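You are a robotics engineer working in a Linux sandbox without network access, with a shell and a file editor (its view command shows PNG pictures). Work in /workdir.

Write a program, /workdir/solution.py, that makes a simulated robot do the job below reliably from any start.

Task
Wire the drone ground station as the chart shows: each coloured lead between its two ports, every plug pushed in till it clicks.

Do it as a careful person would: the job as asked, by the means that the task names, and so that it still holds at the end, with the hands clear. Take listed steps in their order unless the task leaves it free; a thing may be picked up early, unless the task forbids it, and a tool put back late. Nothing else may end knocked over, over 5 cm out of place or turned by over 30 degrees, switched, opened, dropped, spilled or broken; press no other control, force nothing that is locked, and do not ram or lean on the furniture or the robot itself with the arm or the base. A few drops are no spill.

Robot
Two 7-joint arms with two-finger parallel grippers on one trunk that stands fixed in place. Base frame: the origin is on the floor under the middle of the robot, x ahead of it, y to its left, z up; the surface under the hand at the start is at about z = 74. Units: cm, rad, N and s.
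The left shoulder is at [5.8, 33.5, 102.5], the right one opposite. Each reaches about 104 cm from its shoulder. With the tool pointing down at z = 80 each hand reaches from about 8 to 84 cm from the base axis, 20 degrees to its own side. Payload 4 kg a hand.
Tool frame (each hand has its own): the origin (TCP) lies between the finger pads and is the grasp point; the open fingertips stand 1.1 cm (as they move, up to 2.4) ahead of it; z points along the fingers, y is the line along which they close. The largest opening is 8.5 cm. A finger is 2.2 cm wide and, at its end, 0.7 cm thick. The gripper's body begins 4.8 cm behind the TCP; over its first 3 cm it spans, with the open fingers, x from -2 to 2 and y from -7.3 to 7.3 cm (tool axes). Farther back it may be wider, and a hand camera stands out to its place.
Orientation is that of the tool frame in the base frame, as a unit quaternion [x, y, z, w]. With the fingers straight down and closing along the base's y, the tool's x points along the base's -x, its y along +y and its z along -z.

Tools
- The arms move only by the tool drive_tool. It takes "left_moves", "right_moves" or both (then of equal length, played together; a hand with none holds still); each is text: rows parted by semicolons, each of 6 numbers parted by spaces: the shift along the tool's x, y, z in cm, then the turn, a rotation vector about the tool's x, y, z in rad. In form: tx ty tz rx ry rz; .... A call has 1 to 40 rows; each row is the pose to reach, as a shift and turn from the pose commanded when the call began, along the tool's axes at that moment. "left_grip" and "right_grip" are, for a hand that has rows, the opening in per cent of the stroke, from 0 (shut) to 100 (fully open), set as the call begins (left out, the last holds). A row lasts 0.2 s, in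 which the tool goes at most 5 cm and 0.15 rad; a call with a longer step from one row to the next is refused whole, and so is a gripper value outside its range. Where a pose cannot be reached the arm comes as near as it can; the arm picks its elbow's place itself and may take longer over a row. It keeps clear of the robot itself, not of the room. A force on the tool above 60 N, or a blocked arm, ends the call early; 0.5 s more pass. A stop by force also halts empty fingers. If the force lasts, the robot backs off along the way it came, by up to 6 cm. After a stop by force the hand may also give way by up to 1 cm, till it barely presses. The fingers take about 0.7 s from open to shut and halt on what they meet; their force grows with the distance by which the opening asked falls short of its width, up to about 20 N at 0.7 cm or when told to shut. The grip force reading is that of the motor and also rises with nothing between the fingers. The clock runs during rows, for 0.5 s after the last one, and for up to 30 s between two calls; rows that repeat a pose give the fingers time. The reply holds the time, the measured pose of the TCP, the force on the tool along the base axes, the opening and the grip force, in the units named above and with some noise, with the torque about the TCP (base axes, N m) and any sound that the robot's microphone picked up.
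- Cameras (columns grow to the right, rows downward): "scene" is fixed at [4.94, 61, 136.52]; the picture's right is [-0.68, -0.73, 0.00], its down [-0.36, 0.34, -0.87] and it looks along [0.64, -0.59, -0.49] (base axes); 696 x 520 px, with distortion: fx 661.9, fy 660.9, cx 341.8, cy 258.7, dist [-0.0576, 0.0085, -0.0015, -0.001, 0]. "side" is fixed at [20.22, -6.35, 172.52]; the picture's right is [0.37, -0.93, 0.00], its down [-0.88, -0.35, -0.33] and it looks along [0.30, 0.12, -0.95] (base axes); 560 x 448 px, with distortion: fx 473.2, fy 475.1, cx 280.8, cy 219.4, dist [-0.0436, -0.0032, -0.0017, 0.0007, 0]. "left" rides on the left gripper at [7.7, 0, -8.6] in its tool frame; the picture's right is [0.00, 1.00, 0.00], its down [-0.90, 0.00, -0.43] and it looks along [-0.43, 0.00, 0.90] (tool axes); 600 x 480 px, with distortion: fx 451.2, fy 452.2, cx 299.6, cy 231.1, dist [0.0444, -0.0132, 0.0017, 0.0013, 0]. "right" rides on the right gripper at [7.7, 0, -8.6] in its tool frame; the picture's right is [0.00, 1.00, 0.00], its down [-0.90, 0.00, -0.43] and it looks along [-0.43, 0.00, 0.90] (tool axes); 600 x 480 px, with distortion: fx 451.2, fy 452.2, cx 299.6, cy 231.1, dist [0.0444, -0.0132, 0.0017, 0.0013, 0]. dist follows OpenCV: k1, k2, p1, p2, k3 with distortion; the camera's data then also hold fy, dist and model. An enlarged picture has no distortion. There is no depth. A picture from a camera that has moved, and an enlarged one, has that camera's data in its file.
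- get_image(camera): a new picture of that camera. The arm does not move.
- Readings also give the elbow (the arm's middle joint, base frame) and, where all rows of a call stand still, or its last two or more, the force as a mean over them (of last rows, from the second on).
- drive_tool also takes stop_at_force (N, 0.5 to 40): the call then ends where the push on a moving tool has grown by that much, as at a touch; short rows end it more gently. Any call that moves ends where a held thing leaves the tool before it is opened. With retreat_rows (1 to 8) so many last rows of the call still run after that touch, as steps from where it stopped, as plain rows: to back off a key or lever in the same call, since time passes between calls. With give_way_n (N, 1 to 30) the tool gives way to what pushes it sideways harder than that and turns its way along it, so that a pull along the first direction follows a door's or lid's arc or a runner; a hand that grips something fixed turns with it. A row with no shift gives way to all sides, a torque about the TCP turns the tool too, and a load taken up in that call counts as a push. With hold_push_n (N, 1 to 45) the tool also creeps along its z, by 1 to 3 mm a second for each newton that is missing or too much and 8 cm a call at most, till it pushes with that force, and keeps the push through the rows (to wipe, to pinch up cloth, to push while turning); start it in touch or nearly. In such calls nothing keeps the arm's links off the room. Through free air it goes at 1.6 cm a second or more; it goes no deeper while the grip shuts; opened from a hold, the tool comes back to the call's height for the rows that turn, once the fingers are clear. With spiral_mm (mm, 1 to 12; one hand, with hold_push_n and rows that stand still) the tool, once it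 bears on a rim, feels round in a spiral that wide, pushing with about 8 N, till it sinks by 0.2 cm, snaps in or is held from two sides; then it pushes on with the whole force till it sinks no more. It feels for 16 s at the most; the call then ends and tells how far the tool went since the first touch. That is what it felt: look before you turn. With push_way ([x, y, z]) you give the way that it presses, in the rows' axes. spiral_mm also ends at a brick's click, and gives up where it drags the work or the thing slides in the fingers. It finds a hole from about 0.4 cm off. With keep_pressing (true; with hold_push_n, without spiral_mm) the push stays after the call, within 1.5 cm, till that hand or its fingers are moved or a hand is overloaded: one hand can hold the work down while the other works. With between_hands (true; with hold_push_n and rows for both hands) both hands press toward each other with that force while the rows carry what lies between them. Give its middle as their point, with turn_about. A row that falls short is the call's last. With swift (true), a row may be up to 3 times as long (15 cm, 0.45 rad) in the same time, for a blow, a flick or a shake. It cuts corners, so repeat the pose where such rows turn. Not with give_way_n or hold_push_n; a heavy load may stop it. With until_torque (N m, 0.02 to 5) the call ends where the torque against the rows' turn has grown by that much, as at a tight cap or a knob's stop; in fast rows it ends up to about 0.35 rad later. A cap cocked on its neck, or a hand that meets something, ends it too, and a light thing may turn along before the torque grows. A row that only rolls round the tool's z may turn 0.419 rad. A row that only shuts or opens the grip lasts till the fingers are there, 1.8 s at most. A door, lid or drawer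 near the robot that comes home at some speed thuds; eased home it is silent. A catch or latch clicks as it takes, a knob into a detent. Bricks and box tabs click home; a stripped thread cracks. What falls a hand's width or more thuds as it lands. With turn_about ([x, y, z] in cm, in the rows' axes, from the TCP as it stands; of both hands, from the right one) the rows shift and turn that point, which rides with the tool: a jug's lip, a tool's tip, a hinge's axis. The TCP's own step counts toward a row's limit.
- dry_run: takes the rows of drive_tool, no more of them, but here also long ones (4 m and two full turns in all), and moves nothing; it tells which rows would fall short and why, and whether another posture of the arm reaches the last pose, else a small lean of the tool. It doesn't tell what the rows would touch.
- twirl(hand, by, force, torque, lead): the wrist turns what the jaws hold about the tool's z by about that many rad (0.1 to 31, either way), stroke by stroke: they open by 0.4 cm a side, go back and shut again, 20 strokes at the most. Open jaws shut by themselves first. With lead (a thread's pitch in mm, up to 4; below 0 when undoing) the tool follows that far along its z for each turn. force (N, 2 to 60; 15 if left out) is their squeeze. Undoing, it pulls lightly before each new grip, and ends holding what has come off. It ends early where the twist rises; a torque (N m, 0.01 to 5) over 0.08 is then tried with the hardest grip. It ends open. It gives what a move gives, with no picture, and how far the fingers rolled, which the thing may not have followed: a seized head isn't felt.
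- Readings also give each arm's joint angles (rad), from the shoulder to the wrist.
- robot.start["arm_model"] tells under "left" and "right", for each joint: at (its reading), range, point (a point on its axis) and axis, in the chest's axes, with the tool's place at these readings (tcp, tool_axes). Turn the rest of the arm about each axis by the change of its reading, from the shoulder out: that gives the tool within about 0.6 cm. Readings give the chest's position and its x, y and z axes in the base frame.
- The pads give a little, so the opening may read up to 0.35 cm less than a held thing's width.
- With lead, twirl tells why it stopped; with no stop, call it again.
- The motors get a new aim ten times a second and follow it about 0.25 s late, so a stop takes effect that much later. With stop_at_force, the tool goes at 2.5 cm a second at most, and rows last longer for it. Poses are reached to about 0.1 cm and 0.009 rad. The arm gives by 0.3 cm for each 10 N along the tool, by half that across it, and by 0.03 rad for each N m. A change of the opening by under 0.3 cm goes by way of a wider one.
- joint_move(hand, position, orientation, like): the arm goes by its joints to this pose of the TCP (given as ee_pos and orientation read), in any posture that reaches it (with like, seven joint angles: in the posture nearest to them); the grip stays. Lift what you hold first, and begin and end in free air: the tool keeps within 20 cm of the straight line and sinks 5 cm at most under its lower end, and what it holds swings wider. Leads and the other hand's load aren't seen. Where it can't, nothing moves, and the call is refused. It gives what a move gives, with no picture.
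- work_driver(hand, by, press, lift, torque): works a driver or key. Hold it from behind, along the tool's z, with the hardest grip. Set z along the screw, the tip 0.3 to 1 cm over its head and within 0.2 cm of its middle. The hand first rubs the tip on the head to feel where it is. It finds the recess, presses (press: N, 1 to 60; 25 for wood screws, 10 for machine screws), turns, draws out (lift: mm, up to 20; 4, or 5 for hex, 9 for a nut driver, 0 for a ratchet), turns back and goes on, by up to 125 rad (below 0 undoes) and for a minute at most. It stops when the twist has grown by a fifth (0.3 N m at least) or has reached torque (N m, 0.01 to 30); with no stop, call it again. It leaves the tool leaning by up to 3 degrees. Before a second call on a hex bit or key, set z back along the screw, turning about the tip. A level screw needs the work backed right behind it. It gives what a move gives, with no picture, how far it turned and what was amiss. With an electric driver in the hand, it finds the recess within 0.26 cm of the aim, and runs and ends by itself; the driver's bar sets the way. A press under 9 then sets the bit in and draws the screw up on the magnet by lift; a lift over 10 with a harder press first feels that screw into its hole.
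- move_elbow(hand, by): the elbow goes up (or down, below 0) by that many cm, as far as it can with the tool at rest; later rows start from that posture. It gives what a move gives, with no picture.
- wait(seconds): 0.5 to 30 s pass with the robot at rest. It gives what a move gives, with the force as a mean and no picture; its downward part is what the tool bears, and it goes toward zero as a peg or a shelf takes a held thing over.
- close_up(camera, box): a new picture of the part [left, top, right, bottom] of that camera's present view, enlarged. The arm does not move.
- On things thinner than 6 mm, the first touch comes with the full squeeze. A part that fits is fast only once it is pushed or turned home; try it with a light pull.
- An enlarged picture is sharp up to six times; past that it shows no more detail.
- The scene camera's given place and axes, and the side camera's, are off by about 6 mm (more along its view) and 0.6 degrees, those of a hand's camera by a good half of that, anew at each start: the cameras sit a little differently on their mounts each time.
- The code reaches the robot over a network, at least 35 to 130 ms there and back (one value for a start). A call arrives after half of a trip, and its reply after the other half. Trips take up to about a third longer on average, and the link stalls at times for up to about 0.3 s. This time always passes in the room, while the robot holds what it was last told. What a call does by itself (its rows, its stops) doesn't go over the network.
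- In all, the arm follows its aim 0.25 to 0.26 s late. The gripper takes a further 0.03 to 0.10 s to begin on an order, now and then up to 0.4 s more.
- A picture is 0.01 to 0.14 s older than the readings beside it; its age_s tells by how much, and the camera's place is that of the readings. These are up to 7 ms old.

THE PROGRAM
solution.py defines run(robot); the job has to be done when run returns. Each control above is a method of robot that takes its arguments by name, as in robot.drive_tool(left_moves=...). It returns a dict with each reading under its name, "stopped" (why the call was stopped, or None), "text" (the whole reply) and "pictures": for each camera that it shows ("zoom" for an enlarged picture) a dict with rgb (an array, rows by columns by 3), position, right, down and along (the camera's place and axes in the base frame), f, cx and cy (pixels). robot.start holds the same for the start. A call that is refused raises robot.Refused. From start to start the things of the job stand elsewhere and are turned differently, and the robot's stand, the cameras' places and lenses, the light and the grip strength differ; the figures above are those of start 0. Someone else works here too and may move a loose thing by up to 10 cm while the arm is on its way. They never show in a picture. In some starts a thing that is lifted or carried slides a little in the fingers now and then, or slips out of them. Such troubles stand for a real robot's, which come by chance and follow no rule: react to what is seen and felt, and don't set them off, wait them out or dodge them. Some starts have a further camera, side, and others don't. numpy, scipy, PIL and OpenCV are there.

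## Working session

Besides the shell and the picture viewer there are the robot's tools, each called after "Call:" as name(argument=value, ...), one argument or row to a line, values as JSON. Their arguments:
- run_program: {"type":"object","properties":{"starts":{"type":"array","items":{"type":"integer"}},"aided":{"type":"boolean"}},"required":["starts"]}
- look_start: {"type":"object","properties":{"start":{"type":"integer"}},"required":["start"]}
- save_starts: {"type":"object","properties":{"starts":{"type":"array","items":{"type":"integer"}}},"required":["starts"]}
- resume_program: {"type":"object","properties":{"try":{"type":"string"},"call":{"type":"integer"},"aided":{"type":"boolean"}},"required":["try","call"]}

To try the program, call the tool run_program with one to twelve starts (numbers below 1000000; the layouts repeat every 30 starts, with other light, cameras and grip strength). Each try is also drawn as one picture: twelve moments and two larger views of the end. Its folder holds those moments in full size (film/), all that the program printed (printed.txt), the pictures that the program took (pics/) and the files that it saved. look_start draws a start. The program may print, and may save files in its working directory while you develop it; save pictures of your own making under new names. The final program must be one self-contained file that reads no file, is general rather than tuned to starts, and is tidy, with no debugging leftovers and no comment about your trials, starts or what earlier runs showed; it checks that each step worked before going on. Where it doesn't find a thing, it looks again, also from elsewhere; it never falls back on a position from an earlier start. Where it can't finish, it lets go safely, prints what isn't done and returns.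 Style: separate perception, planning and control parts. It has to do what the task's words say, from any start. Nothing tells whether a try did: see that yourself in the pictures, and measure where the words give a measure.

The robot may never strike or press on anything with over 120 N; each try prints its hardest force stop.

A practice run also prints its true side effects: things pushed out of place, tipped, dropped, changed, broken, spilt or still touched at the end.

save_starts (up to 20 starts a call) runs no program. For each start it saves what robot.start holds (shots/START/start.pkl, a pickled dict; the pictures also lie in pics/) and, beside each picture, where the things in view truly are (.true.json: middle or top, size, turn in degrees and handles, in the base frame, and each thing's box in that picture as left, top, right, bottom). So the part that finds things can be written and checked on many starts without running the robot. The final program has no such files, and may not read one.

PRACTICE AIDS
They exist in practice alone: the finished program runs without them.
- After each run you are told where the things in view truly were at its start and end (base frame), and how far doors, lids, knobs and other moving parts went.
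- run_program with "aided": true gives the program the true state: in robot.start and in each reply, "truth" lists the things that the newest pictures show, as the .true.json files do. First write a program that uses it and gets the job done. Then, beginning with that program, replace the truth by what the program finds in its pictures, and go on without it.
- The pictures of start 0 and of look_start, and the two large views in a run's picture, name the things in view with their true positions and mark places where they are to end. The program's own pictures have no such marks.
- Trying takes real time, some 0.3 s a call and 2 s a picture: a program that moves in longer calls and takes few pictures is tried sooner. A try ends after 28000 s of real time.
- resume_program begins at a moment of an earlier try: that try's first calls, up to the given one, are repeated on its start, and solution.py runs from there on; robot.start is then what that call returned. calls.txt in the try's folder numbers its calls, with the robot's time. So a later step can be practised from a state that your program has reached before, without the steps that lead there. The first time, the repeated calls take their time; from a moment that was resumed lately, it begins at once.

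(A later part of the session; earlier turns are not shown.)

```bash
cd /workdir && ls && wc -l src/* dev/*.py && cat src/a_geom.py
```

```text
dev
pics
runs
shots
solution.py
src
start0
  200 src/a_geom.py
  123 src/b_station.py
   43 src/b_wiring.py
  308 src/c_plugs.py
  182 src/d_plan.py
   73 src/e_control.py
  300 src/f_job.py
   32 dev/base.py
   32 dev/cam.py
   14 dev/e1.py
   35 dev/e2.py
   23 dev/e3.py
   75 dev/e4.py
   17 dev/e5.py
   24 dev/e6.py
   12 dev/held.py
   16 dev/hooks.py
   34 dev/lib.py
   19 dev/logs.py
   15 dev/mont.py
   28 dev/rec.py
   48 dev/reg.py
   15 dev/show.py
   10 dev/t1.py
   28 dev/t2.py
   21 dev/t3.py
   13 dev/t4.py
   12 dev/t5.py
   14 dev/t6.py
   15 dev/t7.py
   15 dev/t8.py
 1796 total
"""Wires the drone ground station: four coloured leads, eight plugs, each pushed in till it clicks.

Lengths are in cm, angles in rad, forces in N; places are in the robot's base frame.
"""
from dataclasses import dataclass
from functools import lru_cache
from itertools import islice, product

import cv2
import numpy as np
from scipy import ndimage
from scipy.optimize import least_squares
from scipy.spatial.transform import Rotation

UP = np.array([0.0, 0.0, 1.0])
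ROUGH_TABLE_Z = 74.0
STROKE = 8.5

# The four boxes from left to right: name, colour, middle along the row, width, height, depth.
BOXES = [
    ("video receiver", "teal", 20.2, 10.6, 7.2, 6.8),
    ("power supply", "orange", 6.8, 10.6, 7.6, 8.8),
    ("flight recorder", "purple", -6.6, 10.6, 7.2, 6.8),
    ("field monitor", "grey", -21.5, 13.6, 15.2, 5.6),
]
# Their ports from left to right: name, kind of socket, place along the row.
PORTS = [
    ("receiver DC IN", "dc", 22.9), ("receiver VIDEO OUT", "video", 17.5),
    ("supply DC A", "dc", 9.5), ("supply DC B", "dc", 4.1),
    ("recorder VIDEO IN", "video", -3.9), ("recorder SCREEN", "screen", -9.3),
    ("monitor SCREEN", "screen", -18.22), ("monitor DC IN", "dc", -24.62),
]
PORT_HEIGHT = 3.6


@dataclass
class PlugKind:
    """A lead's plugs. A plug's frame lies in the middle of its body: x toward the pin, z up as it lies."""
    socket: str
    half: np.ndarray
    pin: float


BODY_HALF, BOOT_END, ROUNDING = 1.4, 2.4, 0.15
LEADS = {
    "red": PlugKind("dc", np.array([BODY_HALF, 0.7, 0.7]), 1.0),
    "black": PlugKind("dc", np.array([BODY_HALF, 0.7, 0.7]), 1.0),
    "yellow": PlugKind("video", np.array([BODY_HALF, 0.7, 0.7]), 1.5),
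    "white": PlugKind("screen", np.array([BODY_HALF, 1.05, 0.6]), 1.0),
}


# ---------------------------------------------------------------- geometry

def rotation(rotvec):
    return Rotation.from_rotvec(rotvec).as_matrix()


def rotvec(matrix):
    return Rotation.from_matrix(matrix).as_rotvec()


def turned(yaw, pitch=0.0, roll=0.0):
    """Axes (as columns) of a thing heading `yaw`, nose down by `pitch`."""
    return Rotation.from_euler("ZYX", [yaw, pitch, roll]).as_matrix()


def tool_axes(yaw, lean):
    """Fingers down and closing across the heading `yaw`, the wrist leaning back by `lean`."""
    return turned(yaw, -lean) @ np.diag([-1.0, 1.0, -1.0])


def wrap(angle):
    return (angle + np.pi) % (2 * np.pi) - np.pi


def ramp(values, zero, one):
    return np.clip((values - zero) / (one - zero), 0, 1)


def box_corners(low, high):
    return np.array([[x, y, z] for x in (low[0], high[0]) for y in (low[1], high[1]) for z in (low[2], high[2])], float)


@dataclass
class Pose:
    place: np.ndarray
    axes: np.ndarray

    def shifted(self, shift):
        return Pose(self.place + shift, self.axes)

    def toward(self, other, share):
        turn = rotvec(self.axes.T @ other.axes)
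        return Pose(self.place + share * (other.place - self.place), self.axes @ rotation(share * turn))

    def apart(self, other):
        """Distance and angle to another pose."""
        return np.linalg.norm(other.place - self.place), np.linalg.norm(rotvec(self.axes.T @ other.axes))

    def carry(self, other):
        """A pose given in this pose's frame, in the outer frame."""
        return Pose(self.place + self.axes @ other.place, self.axes @ other.axes)

    def inverse(self):
        return Pose(-self.axes.T @ self.place, self.axes.T)


CAMERA = Pose(np.array([7.683, 0.0, -8.608]), np.array([[0, -0.9028, -0.4301], [1, 0, 0], [0, -0.4301, 0.9028]]))


class View:
    """A picture with its camera; `mount` corrects the camera's place (shift, then turn, in its own axes)."""

    def __init__(self, picture, mount=np.zeros(6)):
        self.picture = picture
        self.rgb = np.ascontiguousarray(picture["rgb"])
        u, _, vt = np.linalg.svd(np.array([picture["right"], picture["down"], picture["along"]], float).T)
        self.given = Pose(np.asarray(picture["position"], float), u @ vt)
        self.position = self.given.place + self.given.axes @ mount[:3]
        self.axes = self.given.axes @ rotation(mount[3:])
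        self.focal = np.array([picture["f"], picture.get("fy", picture["f"])])
        self.middle = np.array([picture["cx"], picture["cy"]])
        self.lens = np.asarray(picture.get("dist", np.zeros(5)), float)

    def project(self, points):
        """Pixels of points; those behind the camera or far outside its field land off the picture."""
        local = (np.asarray(points, float) - self.position) @ self.axes
        depth = np.maximum(local[..., 2], 1e-3)
        x, y = np.clip(local[..., 0] / depth, -1.5, 1.5), np.clip(local[..., 1] / depth, -1.5, 1.5)
        k1, k2, p1, p2, k3 = self.lens
        r2 = x * x + y * y
        gain = 1 + r2 * (k1 + r2 * (k2 + r2 * k3))
        bent = np.stack([x * gain + 2 * p1 * x * y + p2 * (r2 + 2 * x * x),
                         y * gain + 2 * p2 * x * y + p1 * (r2 + 2 * y * y)], -1)
        return bent * self.focal + self.middle

    def rays(self, pixels):
        pixels = np.asarray(pixels, float)
        matrix = np.array([[self.focal[0], 0, self.middle[0]], [0, self.focal[1], self.middle[1]], [0, 0, 1]])
        flat = cv2.undistortPoints(pixels.reshape(-1, 1, 2), matrix, self.lens).reshape(-1, 2)
        return (np.c_[flat, np.ones(len(flat))] @ self.axes.T).reshape(pixels.shape[:-1] + (3,))

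    def on_plane(self, pixels, point, normal=UP):
        rays = self.rays(pixels)
        return self.position + rays * (((point - self.position) @ normal) / (rays @ normal))[..., None]

    def shows(self, pixels, margin=0):
        height, width = self.rgb.shape[:2]
        return np.all((pixels >= margin) & (pixels <= np.array([width, height]) - 1 - margin), axis=-1)

    def cover(self, solids):
        """Mask of the pixels that these convex solids (each given by its corners) take up."""
        mask = np.zeros(self.rgb.shape[:2], np.uint8)
        for corners in solids:
            shares = np.linspace(0, 1, 7)[:, None, None, None]
            points = (shares * corners[:, None] + (1 - shares) * corners[None]).reshape(-1, 3)
            points = points[(points - self.position) @ self.axes[:, 2] > 1.0]
            if len(points):
                cv2.fillConvexPoly(mask, cv2.convexHull(np.round(self.project(points)).astype(np.int32)), 1)
        return mask


def sample(image, pixels):
    """Values of an image at a grid (rows, columns, 2) of pixels; zero outside it."""
    pixels = pixels.astype(np.float32)
    return cv2.remap(image, pixels[..., 0], pixels[..., 1], cv2.INTER_LINEAR)


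def grid(middle, across, down, half_width, half_height, step):
    """Points of a flat patch, as rows by columns by 3."""
    columns = np.arange(-round(half_width / step), round(half_width / step) + 1) * step
    rows = np.arange(-round(half_height / step), round(half_height / step) + 1) * step
    return middle + columns[None, :, None] * across + rows[:, None, None] * down


@dataclass
class Station:
    """The row of boxes. Its own axes: x into the boxes' fronts, y to the left, z up from the table."""
    origin: np.ndarray
    yaw: float
    ports: np.ndarray = None

    def __post_init__(self):
        self.axes = turned(self.yaw)
        self.inward, self.left = self.axes[:, 0], self.axes[:, 1]
        self.table_z = self.origin[2]
        if self.ports is None:
            self.ports = self.to_base([[0.0, along, PORT_HEIGHT] for _, _, along in PORTS])

    def to_base(self, points):
        return self.origin + np.asarray(points, float) @ self.axes.T

    def to_own(self, points):
        return (np.asarray(points, float) - self.origin) @ self.axes


    def box_solids(self):
        return [self.to_base(box_corners([0, y - width / 2, 0], [depth, y + width / 2, height]))
                for _, _, y, width, height, depth in BOXES]
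```

```bash
cd /workdir && cat src/f_job.py
```

```text
# ---------------------------------------------------------------- control: the job

class CannotFinish(Exception):
    pass


class Job:
    def __init__(self, robot):
        self.arms = {side: Arm(robot, side) for side in SIDES}
        self.arm = self.arms["left"]
        self.station = self.wiring = self.overview = None
        self.seated = {}
        self.setbacks = []

    def use(self, side):
        """Makes this the working arm; the other one waits out of the way."""
        if side != self.arm.side:
            self.arm.park()
            self.arm = self.arms[side]

    def view_of(self, spot, yaw, lean, distance):
        """Points the working arm's camera, its fingers open, at a spot given in the station's axes."""
        station, arm = self.station, self.arm
        pose = looking_at(arm.side, station.to_base(spot), station.yaw + yaw, lean, distance)
        arm.move(pose, opening=STROKE, rest=2, **FAST)
        return arm.look()

    def sight(self, view=None):
        return Sight(view or self.arm.look(), self.station, self.arm.width)

    # ------------------------------------------------------------ getting ready

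    def locate_station(self):
        self.arms["right"].park()
        for place, lean in (([38, 4, 112], 0.0), ([44, 12, 110], 0.3), ([40, -8, 110], 0.2), ([30, 15, 112], 0.0)):
            self.arm.move(Pose(np.array(place, float), tool_axes(0, lean)), opening=STROKE, rest=2, **FAST)
            self.station = find_station(self.arm.look())
            if self.station is not None:
                return
        raise CannotFinish("the boxes of the ground station were not found")

    def measure_ports(self):
        """Looks at the ports with both hands from several sides, which also tells how the cameras sit."""
        sightings = []
        for farther in (0, 4, -3):
            for side in (self.arm.side, "left" if self.arm.side == "right" else "right"):
                self.use(side)
                for along, yaw, lean, distance in ((15, 0.45, 0.45, 25), (14, 0, 0, 28), (2, 0, 0.5, 24), (2, -0.5, 0.15, 27)):
                    view = self.view_of([0, self.arm.sign * along - 1, PORT_HEIGHT], self.arm.sign * yaw, lean, distance + farther)
                    found = [(port, find_port(view, self.station, port, 1.6)) for port in range(len(PORTS))]
                    sightings += [(side, view.picture, port, pixel) for port, pixel in found if pixel is not None]
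            counts = [sum(sighting[0] == side for sighting in sightings) for side in SIDES]
            if min(counts) >= 6:
                station, mounts, miss = fit_station(sightings, self.station)
                log("calibration", counts, round(miss, 2), station.origin.round(2), sorted(s[2] for s in sightings))
                if miss < 0.6 and len({sighting[2] for sighting in sightings}) == len(PORTS):
                    self.station = station
                    for side, arm in self.arms.items():
                        arm.mount = mounts[side]
                    return
        raise CannotFinish("the ports could not be measured")

    def read_wiring(self):
        for along, lean, distance in ((0, 0.6, 48), (8, 0.7, 48), (-8, 0.7, 48), (0, 0.45, 40), (10, 0.8, 40), (-6, 0.85, 55)):
            view = self.view_of(np.add(CHART_MIDDLE, [0, along, 6]), 0, lean, distance)
            self.wiring = read_chart(view, self.station)
            if self.wiring is not None:
                return
        raise CannotFinish("the chart could not be read")

    # ------------------------------------------------------------ choosing

    def survey(self):
        """The loose plugs; where some are missing it looks again, from elsewhere and from nearer."""
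        wanted = {colour: 2 - list(self.seated.values()).count(colour) for colour in LEADS}
        plugs = {colour: [] for colour in LEADS}
        for number, (x, y, distance) in enumerate(((-11, 0, 47), (-11, 15, 36), (-11, -17, 36), (-21, 0, 47))):
            sight = self.sight(self.view_of([x, y - 1, 0], 0, -0.15, distance))
            self.overview = self.overview if number else sight
            for colour, known in plugs.items():
                if sum(plug.score > 0.65 for plug in known) < wanted[colour]:
                    ranked = sorted(known + find_loose_plugs(sight, colour, self.seated), key=lambda plug: -plug.score)
                    known[:] = [plug for k, plug in enumerate(ranked)
                                if all(plug.pose.apart(other.pose)[0] > 1.5 for other in ranked[:k])][:wanted[colour]]
            if all(len(plugs[colour]) == wanted[colour] for colour in LEADS):
                break
        return [plug for known in plugs.values() for plug in known]

    def all_grasps(self, plugs):
        ports = ports_for(plugs, self.wiring, self.seated)
        fixed = [(colour, seated_pose(self.station, port)) for port, colour in self.seated.items()]
        grasps = []
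        for plug, port, early in zip(plugs, ports, order_costs(self.station, plugs, ports)):
            others = fixed + [(other.colour, other.pose) for other in plugs if other is not plug]
            for grasp in grasps_for(self.station, plug, port, others):
                grasp.cost += early + 2 * (1 - plug.score) + 0.4 * (grasp.side != self.arm.side)
                grasp.cost += sum(1.5 + 1.5 * (past.style[:2] == grasp.style[:2]) for past in self.setbacks
                                  if past.plug.colour == plug.colour and past.plug.pose.apart(plug.pose)[0] < 1.5)
                grasps.append(grasp)
        return sorted(grasps, key=lambda grasp: grasp.cost)

    def best_grasp(self, plugs):
        """The cheapest grasp that the arm can carry through, or None."""
        beyond = set()
        for grasp in self.all_grasps(plugs):
            key = (id(grasp.plug), grasp.side, grasp.style[0], grasp.direct)
            if key in beyond:
                continue
            held = grasp.pose.inverse().carry(grasp.plug.pose)
            path = [backed_off(grasp.pose, HOVER), grasp.pose]
            if grasp.direct:
                path += [self.before_port(grasp.port, held, gap, 0) for gap in (8, -1)]
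            if self.arms[grasp.side].reaches(*path):
                return grasp
            beyond.add(key)
        return None

    def choose_and_hover(self, plugs):
        """Brings a hand over the plug to take next and looks at it from there; None if that comes to nothing."""
        checked = None
        for _ in range(4):
            grasp = self.best_grasp(plugs)
            if grasp is None or (checked and grasp.plug is checked[0] and grasp.side == checked[1]):
                return grasp
            log("hover", describe(self, grasp))
            self.use(grasp.side)
            hover = backed_off(grasp.pose, HOVER)
            self.arm.move(*self.high_way_to(hover), opening=grasp.opening, rest=2, **FAST)
            plug = find_plug_again(self.sight(), grasp.plug, self.seated) if self.arm.is_at(hover) else None
            if plug is None:
                self.setbacks.append(grasp)
                return None
            plugs = [plug if other is grasp.plug else other for other in plugs]
            checked = (plug, grasp.side)
        return self.best_grasp([plug]) if grasp.side == self.arm.side else None

    def high_way_to(self, pose):
        """A way there that stays above the boxes till it is over the goal."""
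        safe = self.station.table_z + 19
        return [point.shifted(max(safe - point.place[2], 0) * UP) for point in (self.arm.aim, pose)] + [pose]

    def before_port(self, port, held, gap, above):
        """Tool pose that has the held plug in line with its port, `gap` out from its seat."""
        return seated_pose(self.station, port, gap).shifted(above * UP).carry(held.inverse())

    # ------------------------------------------------------------ handling

    def holds(self, colour):
        return -0.4 < self.arm.width - 2 * LEADS[colour].half[1] < 0.2

    def let_go(self, opening):
        self.arm.move(self.arm.aim, opening=opening, rest=1)
        self.arm.move(backed_off(self.arm.aim, 4), backed_off(self.arm.aim, 8).shifted(6 * UP), step=3.0, rest=0)

    def pick_up(self, grasp):
        """Takes the plug off the table; returns its pose in the tool frame, or None with the hand empty and clear."""
        arm = self.arm
        arm.move(backed_off(grasp.pose, HOVER), backed_off(grasp.pose, 3.2), opening=grasp.opening, step=2.5, rest=1)
        sag = (arm.aim.place - arm.pose.place) * [1, 1, 0]
        arm.move(grasp.pose.shifted(sag), step=0.5, stop_at_force=5)
        short = arm.pose.place[2] - grasp.pose.place[2]
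        if short < 0.7:
            arm.move(arm.aim, opening=0, rest=2)
            if self.holds(grasp.plug.colour):
                held = arm.pose.inverse().carry(grasp.plug.pose)
                held = Pose(held.place * [1, 0, 1], tool_axes(0, grasp.style[0]).T)
                arm.move(backed_off(arm.aim, 2.5), backed_off(arm.aim, 2.5).shifted((CARRY_HEIGHT - 3) * UP), step=2.0, rest=0)
                log("picked", round(short, 2), arm.width)
                return held
        log("pick failed", round(short, 2), arm.width, arm.force)
        self.let_go(grasp.opening)
        return None

    def carry_to(self, pose):
        """Takes the held plug to a pose before the boxes, passing over the plugs that are already in."""
        station, way = self.station, []
        for point in (self.arm.aim, pose):
            own = station.to_own(point.place)
            way.append(point.shifted(min(-8 - own[0], 0) * station.inward + max(CARRY_HEIGHT + 2 - own[2], 0) * UP))
        self.arm.move(*way, pose, step=2.5, turn_step=0.1, rest=1)

    def present(self, grasp, held):
        """Shows the held plug to the camera before its port. Returns how it sits now and whether that will do."""
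        colour, lean = grasp.plug.colour, grasp.style[0]
        for farther in (0, 3):
            self.carry_to(self.before_port(grasp.port, held, 1.5 + 5.3 / np.tan(0.94 - lean) + farther, 1.0))
            if not self.holds(colour):
                return held, False
            seen = find_held_plug(self.sight(), colour, held)
            log("held", round(seen.score, 2), held.inverse().carry(seen.pose).place.round(2), rotvec(held.inverse().carry(seen.pose).axes).round(2))
            if seen.score > 0.4:
                distance, angle = held.apart(seen.pose)
                room = clearance(self.station, self.before_port(grasp.port, seen.pose, 0, 0), 2 * LEADS[colour].half[1], [])
                return seen.pose, distance < 0.7 and angle < 0.2 and room > 0.1
        return held, True

    def is_latched(self):
        """Tries the plug with a light pull."""
        arm, inward = self.arm, self.station.inward
        rest = arm.pose
        arm.move(rest.shifted(-0.4 * inward), step=0.2, rest=2)
        latched = arm.force @ inward > 2.5
        log("pull", arm.force)
        arm.move(rest.shifted(-0.05 * inward), rest=0)
        return latched

    def push_in(self, grasp, held, feel):
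        """Pushes the plug straight into its port, or feels for the port first; True once it has latched."""
        arm, inward, pin = self.arm, self.station.inward, LEADS[grasp.plug.colour].pin
        ready = self.before_port(grasp.port, held, pin + 0.6, 0)
        arm.move(ready.shifted(-1.5 * inward), ready, step=1.6, rest=1)
        arm.move(arm.aim.shifted(ready.place - arm.pose.place), rest=0)
        if feel:
            reply = arm.move(arm.aim, rest=2, hold_push_n=18, spiral_mm=5, push_way=(arm.aim.axes.T @ inward).round(4).tolist())
        else:
            reply = arm.move(arm.aim.shifted((pin + 2.4) * inward), step=0.3, stop_at_force=16)
        gap = (self.before_port(grasp.port, held, 0, 0).place - arm.pose.place) @ inward
        log("push", feel, "snap" in reply["text"], round(gap, 2), arm.force)
        if gap < 0.6 and self.is_latched():
            return True
        arm.move(ready.shifted(-1.0 * inward), step=0.8, rest=0)
        return False

    def lay_down(self, grasp, held):
        """Puts the held plug back on the table, where it can be taken well."""
        arm, station, colour = self.arm, self.station, grasp.plug.colour
        fixed = [(other, seated_pose(station, port)) for port, other in self.seated.items()]
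        places = resting_places(self.overview, colour, grasp.port, arm.pose.place, self.seated)
        poses = (pinching(station, colour, place, *grasp.style[:2]) for place in places)
        poses = (pose for pose in poses if strain(arm.side, [pose]) < 0.7 and clearance(station, pose, grasp.opening, fixed) > 0.5)
        goal = next((pose for pose in islice(poses, 20) if arm.reaches(backed_off(pose, 4), pose)), grasp.pose)
        log("lay down", station.to_own(goal.place).round(1))
        self.carry_to(backed_off(goal, 3.5))
        arm.move(goal, step=0.5, stop_at_force=4)
        self.let_go(grasp.opening + 0.6)

    def handle(self, grasp):
        """Takes one plug to its port, or as far as it safely can."""
        colour = grasp.plug.colour
        held = self.pick_up(grasp)
        if held is None:
            self.setbacks.append(grasp)
            return
        for feel in (False, True, True) if grasp.direct else ():
            held, firm = self.present(grasp, held)
            if not firm:
                break
            if self.push_in(grasp, held, feel):
                self.seated[grasp.port] = colour
                print(f"{colour} plug clicked into {PORTS[grasp.port][0]}")
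                self.let_go(grasp.opening)
                return
        if self.holds(colour):
            self.lay_down(grasp, held)
        else:
            log("lost")
            self.let_go(grasp.opening)

    def check_ports(self):
        """Looks at the plugs in their ports, and forgets those that don't sit there."""
        unseen = set(self.seated)
        for along, distance in ((11, 33), (-12, 33), (16, 26), (0, 26), (-18, 26)):
            if unseen:
                sight = self.sight(self.view_of([-3, along, PORT_HEIGHT], 0, -0.2, distance))
                unseen = {port for port in unseen if seated_gap(sight, self.seated[port], port) is None}
        log("check", DBG[-16:])
        for port in unseen:
            del self.seated[port]

    def wire_up(self):
        self.locate_station()
        self.measure_ports()
        self.read_wiring()
        dump(self)
        for _ in range(24):
            plugs = self.survey()
            log("survey", " | ".join(describe_plug(self, plug) for plug in plugs))
            grasp = self.choose_and_hover(plugs)
            if grasp is not None:
                log("take", describe(self, grasp))
                self.handle(grasp)
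            if len(self.seated) == len(PORTS):
                self.check_ports()
            if len(self.seated) == len(PORTS):
                return
        raise CannotFinish("too many attempts failed")


def run(robot):
    robot = dev_robot(robot)
    job = Job(robot)
    try:
        job.wire_up()
        print("All eight plugs are in.")
    except (CannotFinish, robot.Refused) as trouble:
        missing = [name for port, (name, _, _) in enumerate(PORTS) if port not in job.seated]
        print(f"Not done: {trouble}. Still without a plug: {', '.join(missing)}.")
    job.arm.park()
```

```bash
cd /workdir && cat src/d_plan.py src/e_control.py
```

```text
# ---------------------------------------------------------------- planning

HAND_BLOCKS = [([-2.0, -7.0, -10.0], [2.0, 7.0, -4.8]), ([-5.6, -2.5, -12.3], [-3.5, 2.5, -8.6]),
               ([3.5, -2.0, -12.0], [9.7, 2.0, -8.6]), ([-4.5, -4.5, -22.0], [4.5, 4.5, -10.0]),
               ([0.0, -4.5, -17.5], [7.6, 4.5, -14.0])]
SHOULDER, WRIST_BEHIND = np.array([5.8, 33.5, 102.5]), 31.0
SIDES = {"left": 1.0, "right": -1.0}
HOVER, CARRY_HEIGHT = 9.0, 6.5
# Ways to take a plug, each with what it costs: the hand's lean, the fingers' place along the body, their spare opening.
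LEANS = {0.2: 0.0, 0.45: 0.3, 0.0: 0.8}
SHIFTS = {-0.15: 0.0, -0.55: 0.3, 0.15: 0.4, -0.9: 0.8}
SPARES = {1.2: 0.0, 0.7: 0.5}


@lru_cache
def hand_points(opening):
    """Points all over the hand's surface, in the tool frame."""
    points = []
    for low, high in finger_blocks(opening) + HAND_BLOCKS:
        lines = [np.linspace(a, b, 2 + int((b - a) / 1.0)) for a, b in zip(low, high)]
        block = np.array(np.meshgrid(*lines)).reshape(3, -1).T
        points.append(block[np.any((block == low) | (block == high), axis=1)])
    return np.concatenate(points)


def clearance(station, pose, opening, plugs):
    """The least distance from the hand to the boxes, their aerials, the chart and these (colour, pose) plugs."""
    points = pose.place + hand_points(opening) @ pose.axes.T

    def distance(local, low, high):
        beyond = np.maximum(low - local, local - high)
        return np.where(beyond.max(axis=1) > 0, np.linalg.norm(np.maximum(beyond, 0), axis=1), beyond.max(axis=1)).min()

    blocks = [([0, y - width / 2, 0], [depth, y + width / 2, height]) for _, _, y, width, height, depth in BOXES]
    blocks += [([4.0, 15.0, 0.0], [7.0, 25.5, 13.0]), ([12.0, -40.0, 0.0], [30.0, 40.0, 32.0])]
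    own = station.to_own(points)
    gaps = [distance(own, np.array(low), np.array(high)) for low, high in blocks]
    for colour, other in plugs:
        if np.linalg.norm(other.place - pose.place) < 12:
            half = LEADS[colour].half
            gaps.append(distance((points - other.place) @ other.axes, -half - [0.8, 0, 0], half + [0.5, 0, 0]))
    return min(gaps)


def wrist_offset(side, pose):
    return pose.place - WRIST_BEHIND * pose.axes[:, 2] - SHOULDER * [1, SIDES[side], 1]


def looking_at(side, spot, yaw, lean, distance):
    """Tool pose at which the hand's camera has `spot` in the middle of its picture, or the nearest one in reach."""
    axes = tool_axes(yaw, lean)
    pose = Pose(spot - axes @ (CAMERA.place + distance * CAMERA.axes[:, 2]), axes)
    offset = wrist_offset(side, pose)
    level = np.linalg.norm(offset[:2])
    allowed = np.clip(level, np.sqrt(max(29 ** 2 - offset[2] ** 2, 0)), np.sqrt(max(69 ** 2 - offset[2] ** 2, 400)))
    return pose.shifted(offset * [1, 1, 0] * (allowed / level - 1))


def strain(side, poses):
    """What it costs an arm to work at these poses: much where it is nearly folded or stretched."""
    spans = np.array([np.linalg.norm(wrist_offset(side, pose)) for pose in poses])
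    return float(np.max(ramp(spans, 32, 25) + ramp(spans, 66, 73) + 100 * ((spans < 25) | (spans > 73))))


def pinching(station, colour, pose, lean, shift):
    """Tool pose that has a plug lying at this pose between the pads, the fingertips just off the table."""
    axes = tool_axes(np.arctan2(pose.axes[1, 0], pose.axes[0, 0]), lean)
    tip = pose.place + shift * pose.axes[:, 0]
    tip[2] = station.table_z + 0.12 + 1.1 * np.sin(lean)
    return Pose(tip - fingertip(2 * LEADS[colour].half[1]) * axes[:, 2], axes)


def backed_off(pose, distance):
    return pose.shifted(-distance * pose.axes[:, 2])


def clutter(plug, lean, shift, spare):
    """How much of other things the picture shows where the fingers have to go, and over the plug itself."""
    sight, half, pose = plug.sight, LEADS[plug.colour].half, plug.pose
    own = 1 - sight.view.cover([pose.place + box_corners(-half - 0.15, half + 0.15) @ pose.axes.T])
    others = np.max([ink for colour, ink in sight.ink.items() if colour != plug.colour], axis=0)
    things = np.maximum(others, sight.ink[plug.colour]) * (own & ~(sight.fingers | sight.boxes))

    def share(image, across, half_width, height):
        middle = np.array([shift - (height + half[2]) * np.tan(lean), across, height])
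        patch = grid(middle, *np.eye(3)[:2], 1.2, half_width, 0.1)
        return sample(image, sight.view.project(pose.place + patch @ pose.axes.T)).mean()

    lane = (spare / 2 + 0.9) / 2
    beside = sum(share(things, side * (half[1] + lane), lane, height) for side in (-1, 1) for height in (-0.4, 0.6))
    return 2.5 * beside + 20 * max(share(others, 0, half[1] - 0.3, half[2]) - 0.03, 0)


def ports_for(plugs, wiring, seated):
    """The port for each plug: of a lead's two loose plugs, the left one takes the left port."""
    chosen = []
    for plug in plugs:
        ports = [port for port, colour in enumerate(wiring) if colour == plug.colour and port not in seated]
        along = [other.sight.station.to_own(other.pose.place)[1] for other in plugs if other.colour == plug.colour]
        own = plug.sight.station.to_own(plug.pose.place)[1]
        if len(along) == 2:
            chosen.append(ports[0] if own == max(along) else ports[-1])
        else:
            chosen.append(min(ports, key=lambda port: abs(PORTS[port][2] - own)))
    return chosen


def order_costs(station, plugs, ports):
    """For each plug, what going first costs against the best order, in trouble made for those still loose."""
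    places = [station.to_own(plug.pose.place)[:2] for plug in plugs]

    def harm(first, later):
        along = PORTS[ports[first]][2]
        if plugs[first].colour == plugs[later].colour:
            way = np.sign(along - PORTS[ports[later]][2])
            return 3.0 * ramp(way * (along - places[later][1]), 9, -3)
        back = np.arange(2.0, 22.0)
        leg = np.c_[-back, along + (places[first][1] - along) * 0.6 * ramp(back, 6, 22) ** 1.5]
        near = np.exp(-(np.linalg.norm(leg - places[later], axis=1) / 2.8) ** 2)
        return np.max(near * np.interp(back, [8, 14], [3.0, 1.2]))

    table = [[harm(first, later) for later in range(len(plugs))] for first in range(len(plugs))]

    def leading(first, rest):
        return sum(table[first][later] for later in rest) + least(rest)

    @lru_cache(maxsize=None)
    def least(rest):
        return min((leading(first, rest - {first}) for first in rest), default=0.0)

    everyone = frozenset(range(len(plugs)))
    return [leading(first, everyone - {first}) - least(everyone) for first in range(len(plugs))]


@dataclass
class Grasp:
    """One way to take a plug: to its port if `direct`, else to a better place on the table."""
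    cost: float
    plug: Plug
    port: int
    side: str
    style: tuple
    pose: Pose
    opening: float
    direct: bool


def grasps_for(station, plug, port, others):
    """The ways to take a plug that keep the hand clear of the boxes and of the other (colour, pose) plugs."""
    grasps, width = [], 2 * LEADS[plug.colour].half[1]
    for lean, shift, spare in product(LEANS, SHIFTS, SPARES):
        pose, opening = pinching(station, plug.colour, plug.pose, lean, shift), width + spare
        room = min(clearance(station, backed_off(pose, back), opening, others) for back in (0.0, 3.0))
        if room < 0.1:
            continue
        seating = seated_pose(station, port).carry(plug.pose.inverse().carry(pose))
        fits = clearance(station, seating, width, []) > 0.15
        cost = LEANS[lean] + SHIFTS[shift] + SPARES[spare] + ramp(room, 0.5, 0.1) + clutter(plug, lean, shift, spare)
        for side, sign in SIDES.items():
            twist = 3 * ramp(-sign * plug.heading, 0.5, 1.4)
            for direct in (True, False) if fits else (False,):
                total = cost + twist + (strain(side, [pose, seating]) if direct else strain(side, [pose]) + 3.0)
                if total < 100:
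                    grasps.append(Grasp(total, plug, port, side, (lean, shift, spare), pose, opening, direct))
    return grasps


def resting_places(sight, colour, port, near, seated):
    """Poses in which to lay a plug down, pointing at the boxes, clear of other things; the best first."""
    station = sight.station
    spots = grid(np.array([-14.0, 0, LEADS[colour].half[2]]), *np.eye(3)[:2], 7, 27, 1.0).reshape(-1, 3)
    patch = grid(np.array([-0.5, 0, 0]), *np.eye(3)[:2], 3.0, 3.0, 0.25).reshape(-1, 3)
    pixels = sight.view.project(station.to_base(spots[:, None] + patch))
    things = np.max([ink for other, ink in sight.ink.items() if other != colour] + [sight.fingers], axis=0)
    costs = 30 * np.where(sight.view.shows(pixels), sample(things, pixels), 0.3).mean(axis=1)
    costs += 0.08 * np.linalg.norm(spots[:, :2] - [-11, PORTS[port][2]], axis=1)
    costs += 0.05 * np.linalg.norm(spots[:, :2] - station.to_own(near)[:2], axis=1)
    for other in seated:
        costs += 5 * ramp(np.abs(spots[:, 1] - PORTS[other][2]), 4.5, 2.5) * ramp(spots[:, 0], -16, -10)
    return [Pose(station.to_base(spots[index]), station.axes) for index in np.argsort(costs)]

# ---------------------------------------------------------------- control: one arm

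PARKED = np.array([36.0, 48.0, 108.0])
FAST = {"step": 4.9, "turn_step": 0.14}


class Arm:
    """Moves one hand through poses given in the base frame, and keeps its latest readings."""

    def __init__(self, robot, side):
        self.robot, self.side = robot, side
        self.sign = SIDES[side]
        self.mount = np.zeros(6)
        self.read(robot.start)
        self.aim = self.pose

    def read(self, reply):
        self.pose = Pose(np.array(reply[f"{self.side}_ee_pos"], float),
                         Rotation.from_quat(reply[f"{self.side}_orientation"]).as_matrix())
        self.force = np.array(reply[f"{self.side}_force"], float)
        self.width = reply[f"{self.side}_width"]
        return reply

    def rows_through(self, poses, step, turn_step):
        rows, last = [], self.aim
        for pose in poses:
            distance, angle = last.apart(pose)
            count = int(max(1, np.ceil(distance / step), np.ceil(angle / turn_step)))
            rows += [last.toward(pose, (k + 1) / count) for k in range(count)]
            last = pose
        return rows

    def as_text(self, rows):
        back = self.aim.inverse()
        steps = [back.carry(row) for row in rows]
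        return "; ".join(" ".join(f"{value:.4f}" for value in np.r_[step.place, rotvec(step.axes)]) for step in steps)

    def move(self, *poses, step=3.5, turn_step=0.1, rest=1, opening=None, **options):
        """Goes through the poses in straight lines; returns the last reply."""
        rows = self.rows_through(poses, step, turn_step)
        rows += rows[-1:] * rest
        if opening is not None:
            options[f"{self.side}_grip"] = float(np.clip(100 * opening / STROKE, 0, 100))
        for first in range(0, len(rows), 40):
            part = rows[first:first + 40]
            reply = self.read(self.robot.drive_tool(**{f"{self.side}_moves": self.as_text(part)}, **options))
            distance, angle = self.pose.apart(part[-1])
            astray = reply["stopped"] or "hold_push_n" in options or distance > 1.0 or angle > 0.06
            self.aim = self.pose if astray else part[-1]
            if reply["stopped"]:
                break
        return reply

    def reaches(self, *poses):
        """Whether the arm could go through these poses from where it is."""
        try:
            reply = self.robot.dry_run(**{f"{self.side}_moves": self.as_text(poses)})
        except self.robot.Refused:
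            return False
        return "fall short" not in reply["text"]

    def is_at(self, pose):
        distance, angle = self.pose.apart(pose)
        return distance < 0.7 and angle < 0.05

    def park(self):
        self.move(self.aim.shifted(max(PARKED[2] - 8 - self.aim.place[2], 0) * UP),
                  Pose(PARKED * [1, self.sign, 1], tool_axes(0, 0)), **FAST)

    def look(self):
        return View(self.robot.get_image(camera=self.side)["pictures"][self.side], self.mount)
```

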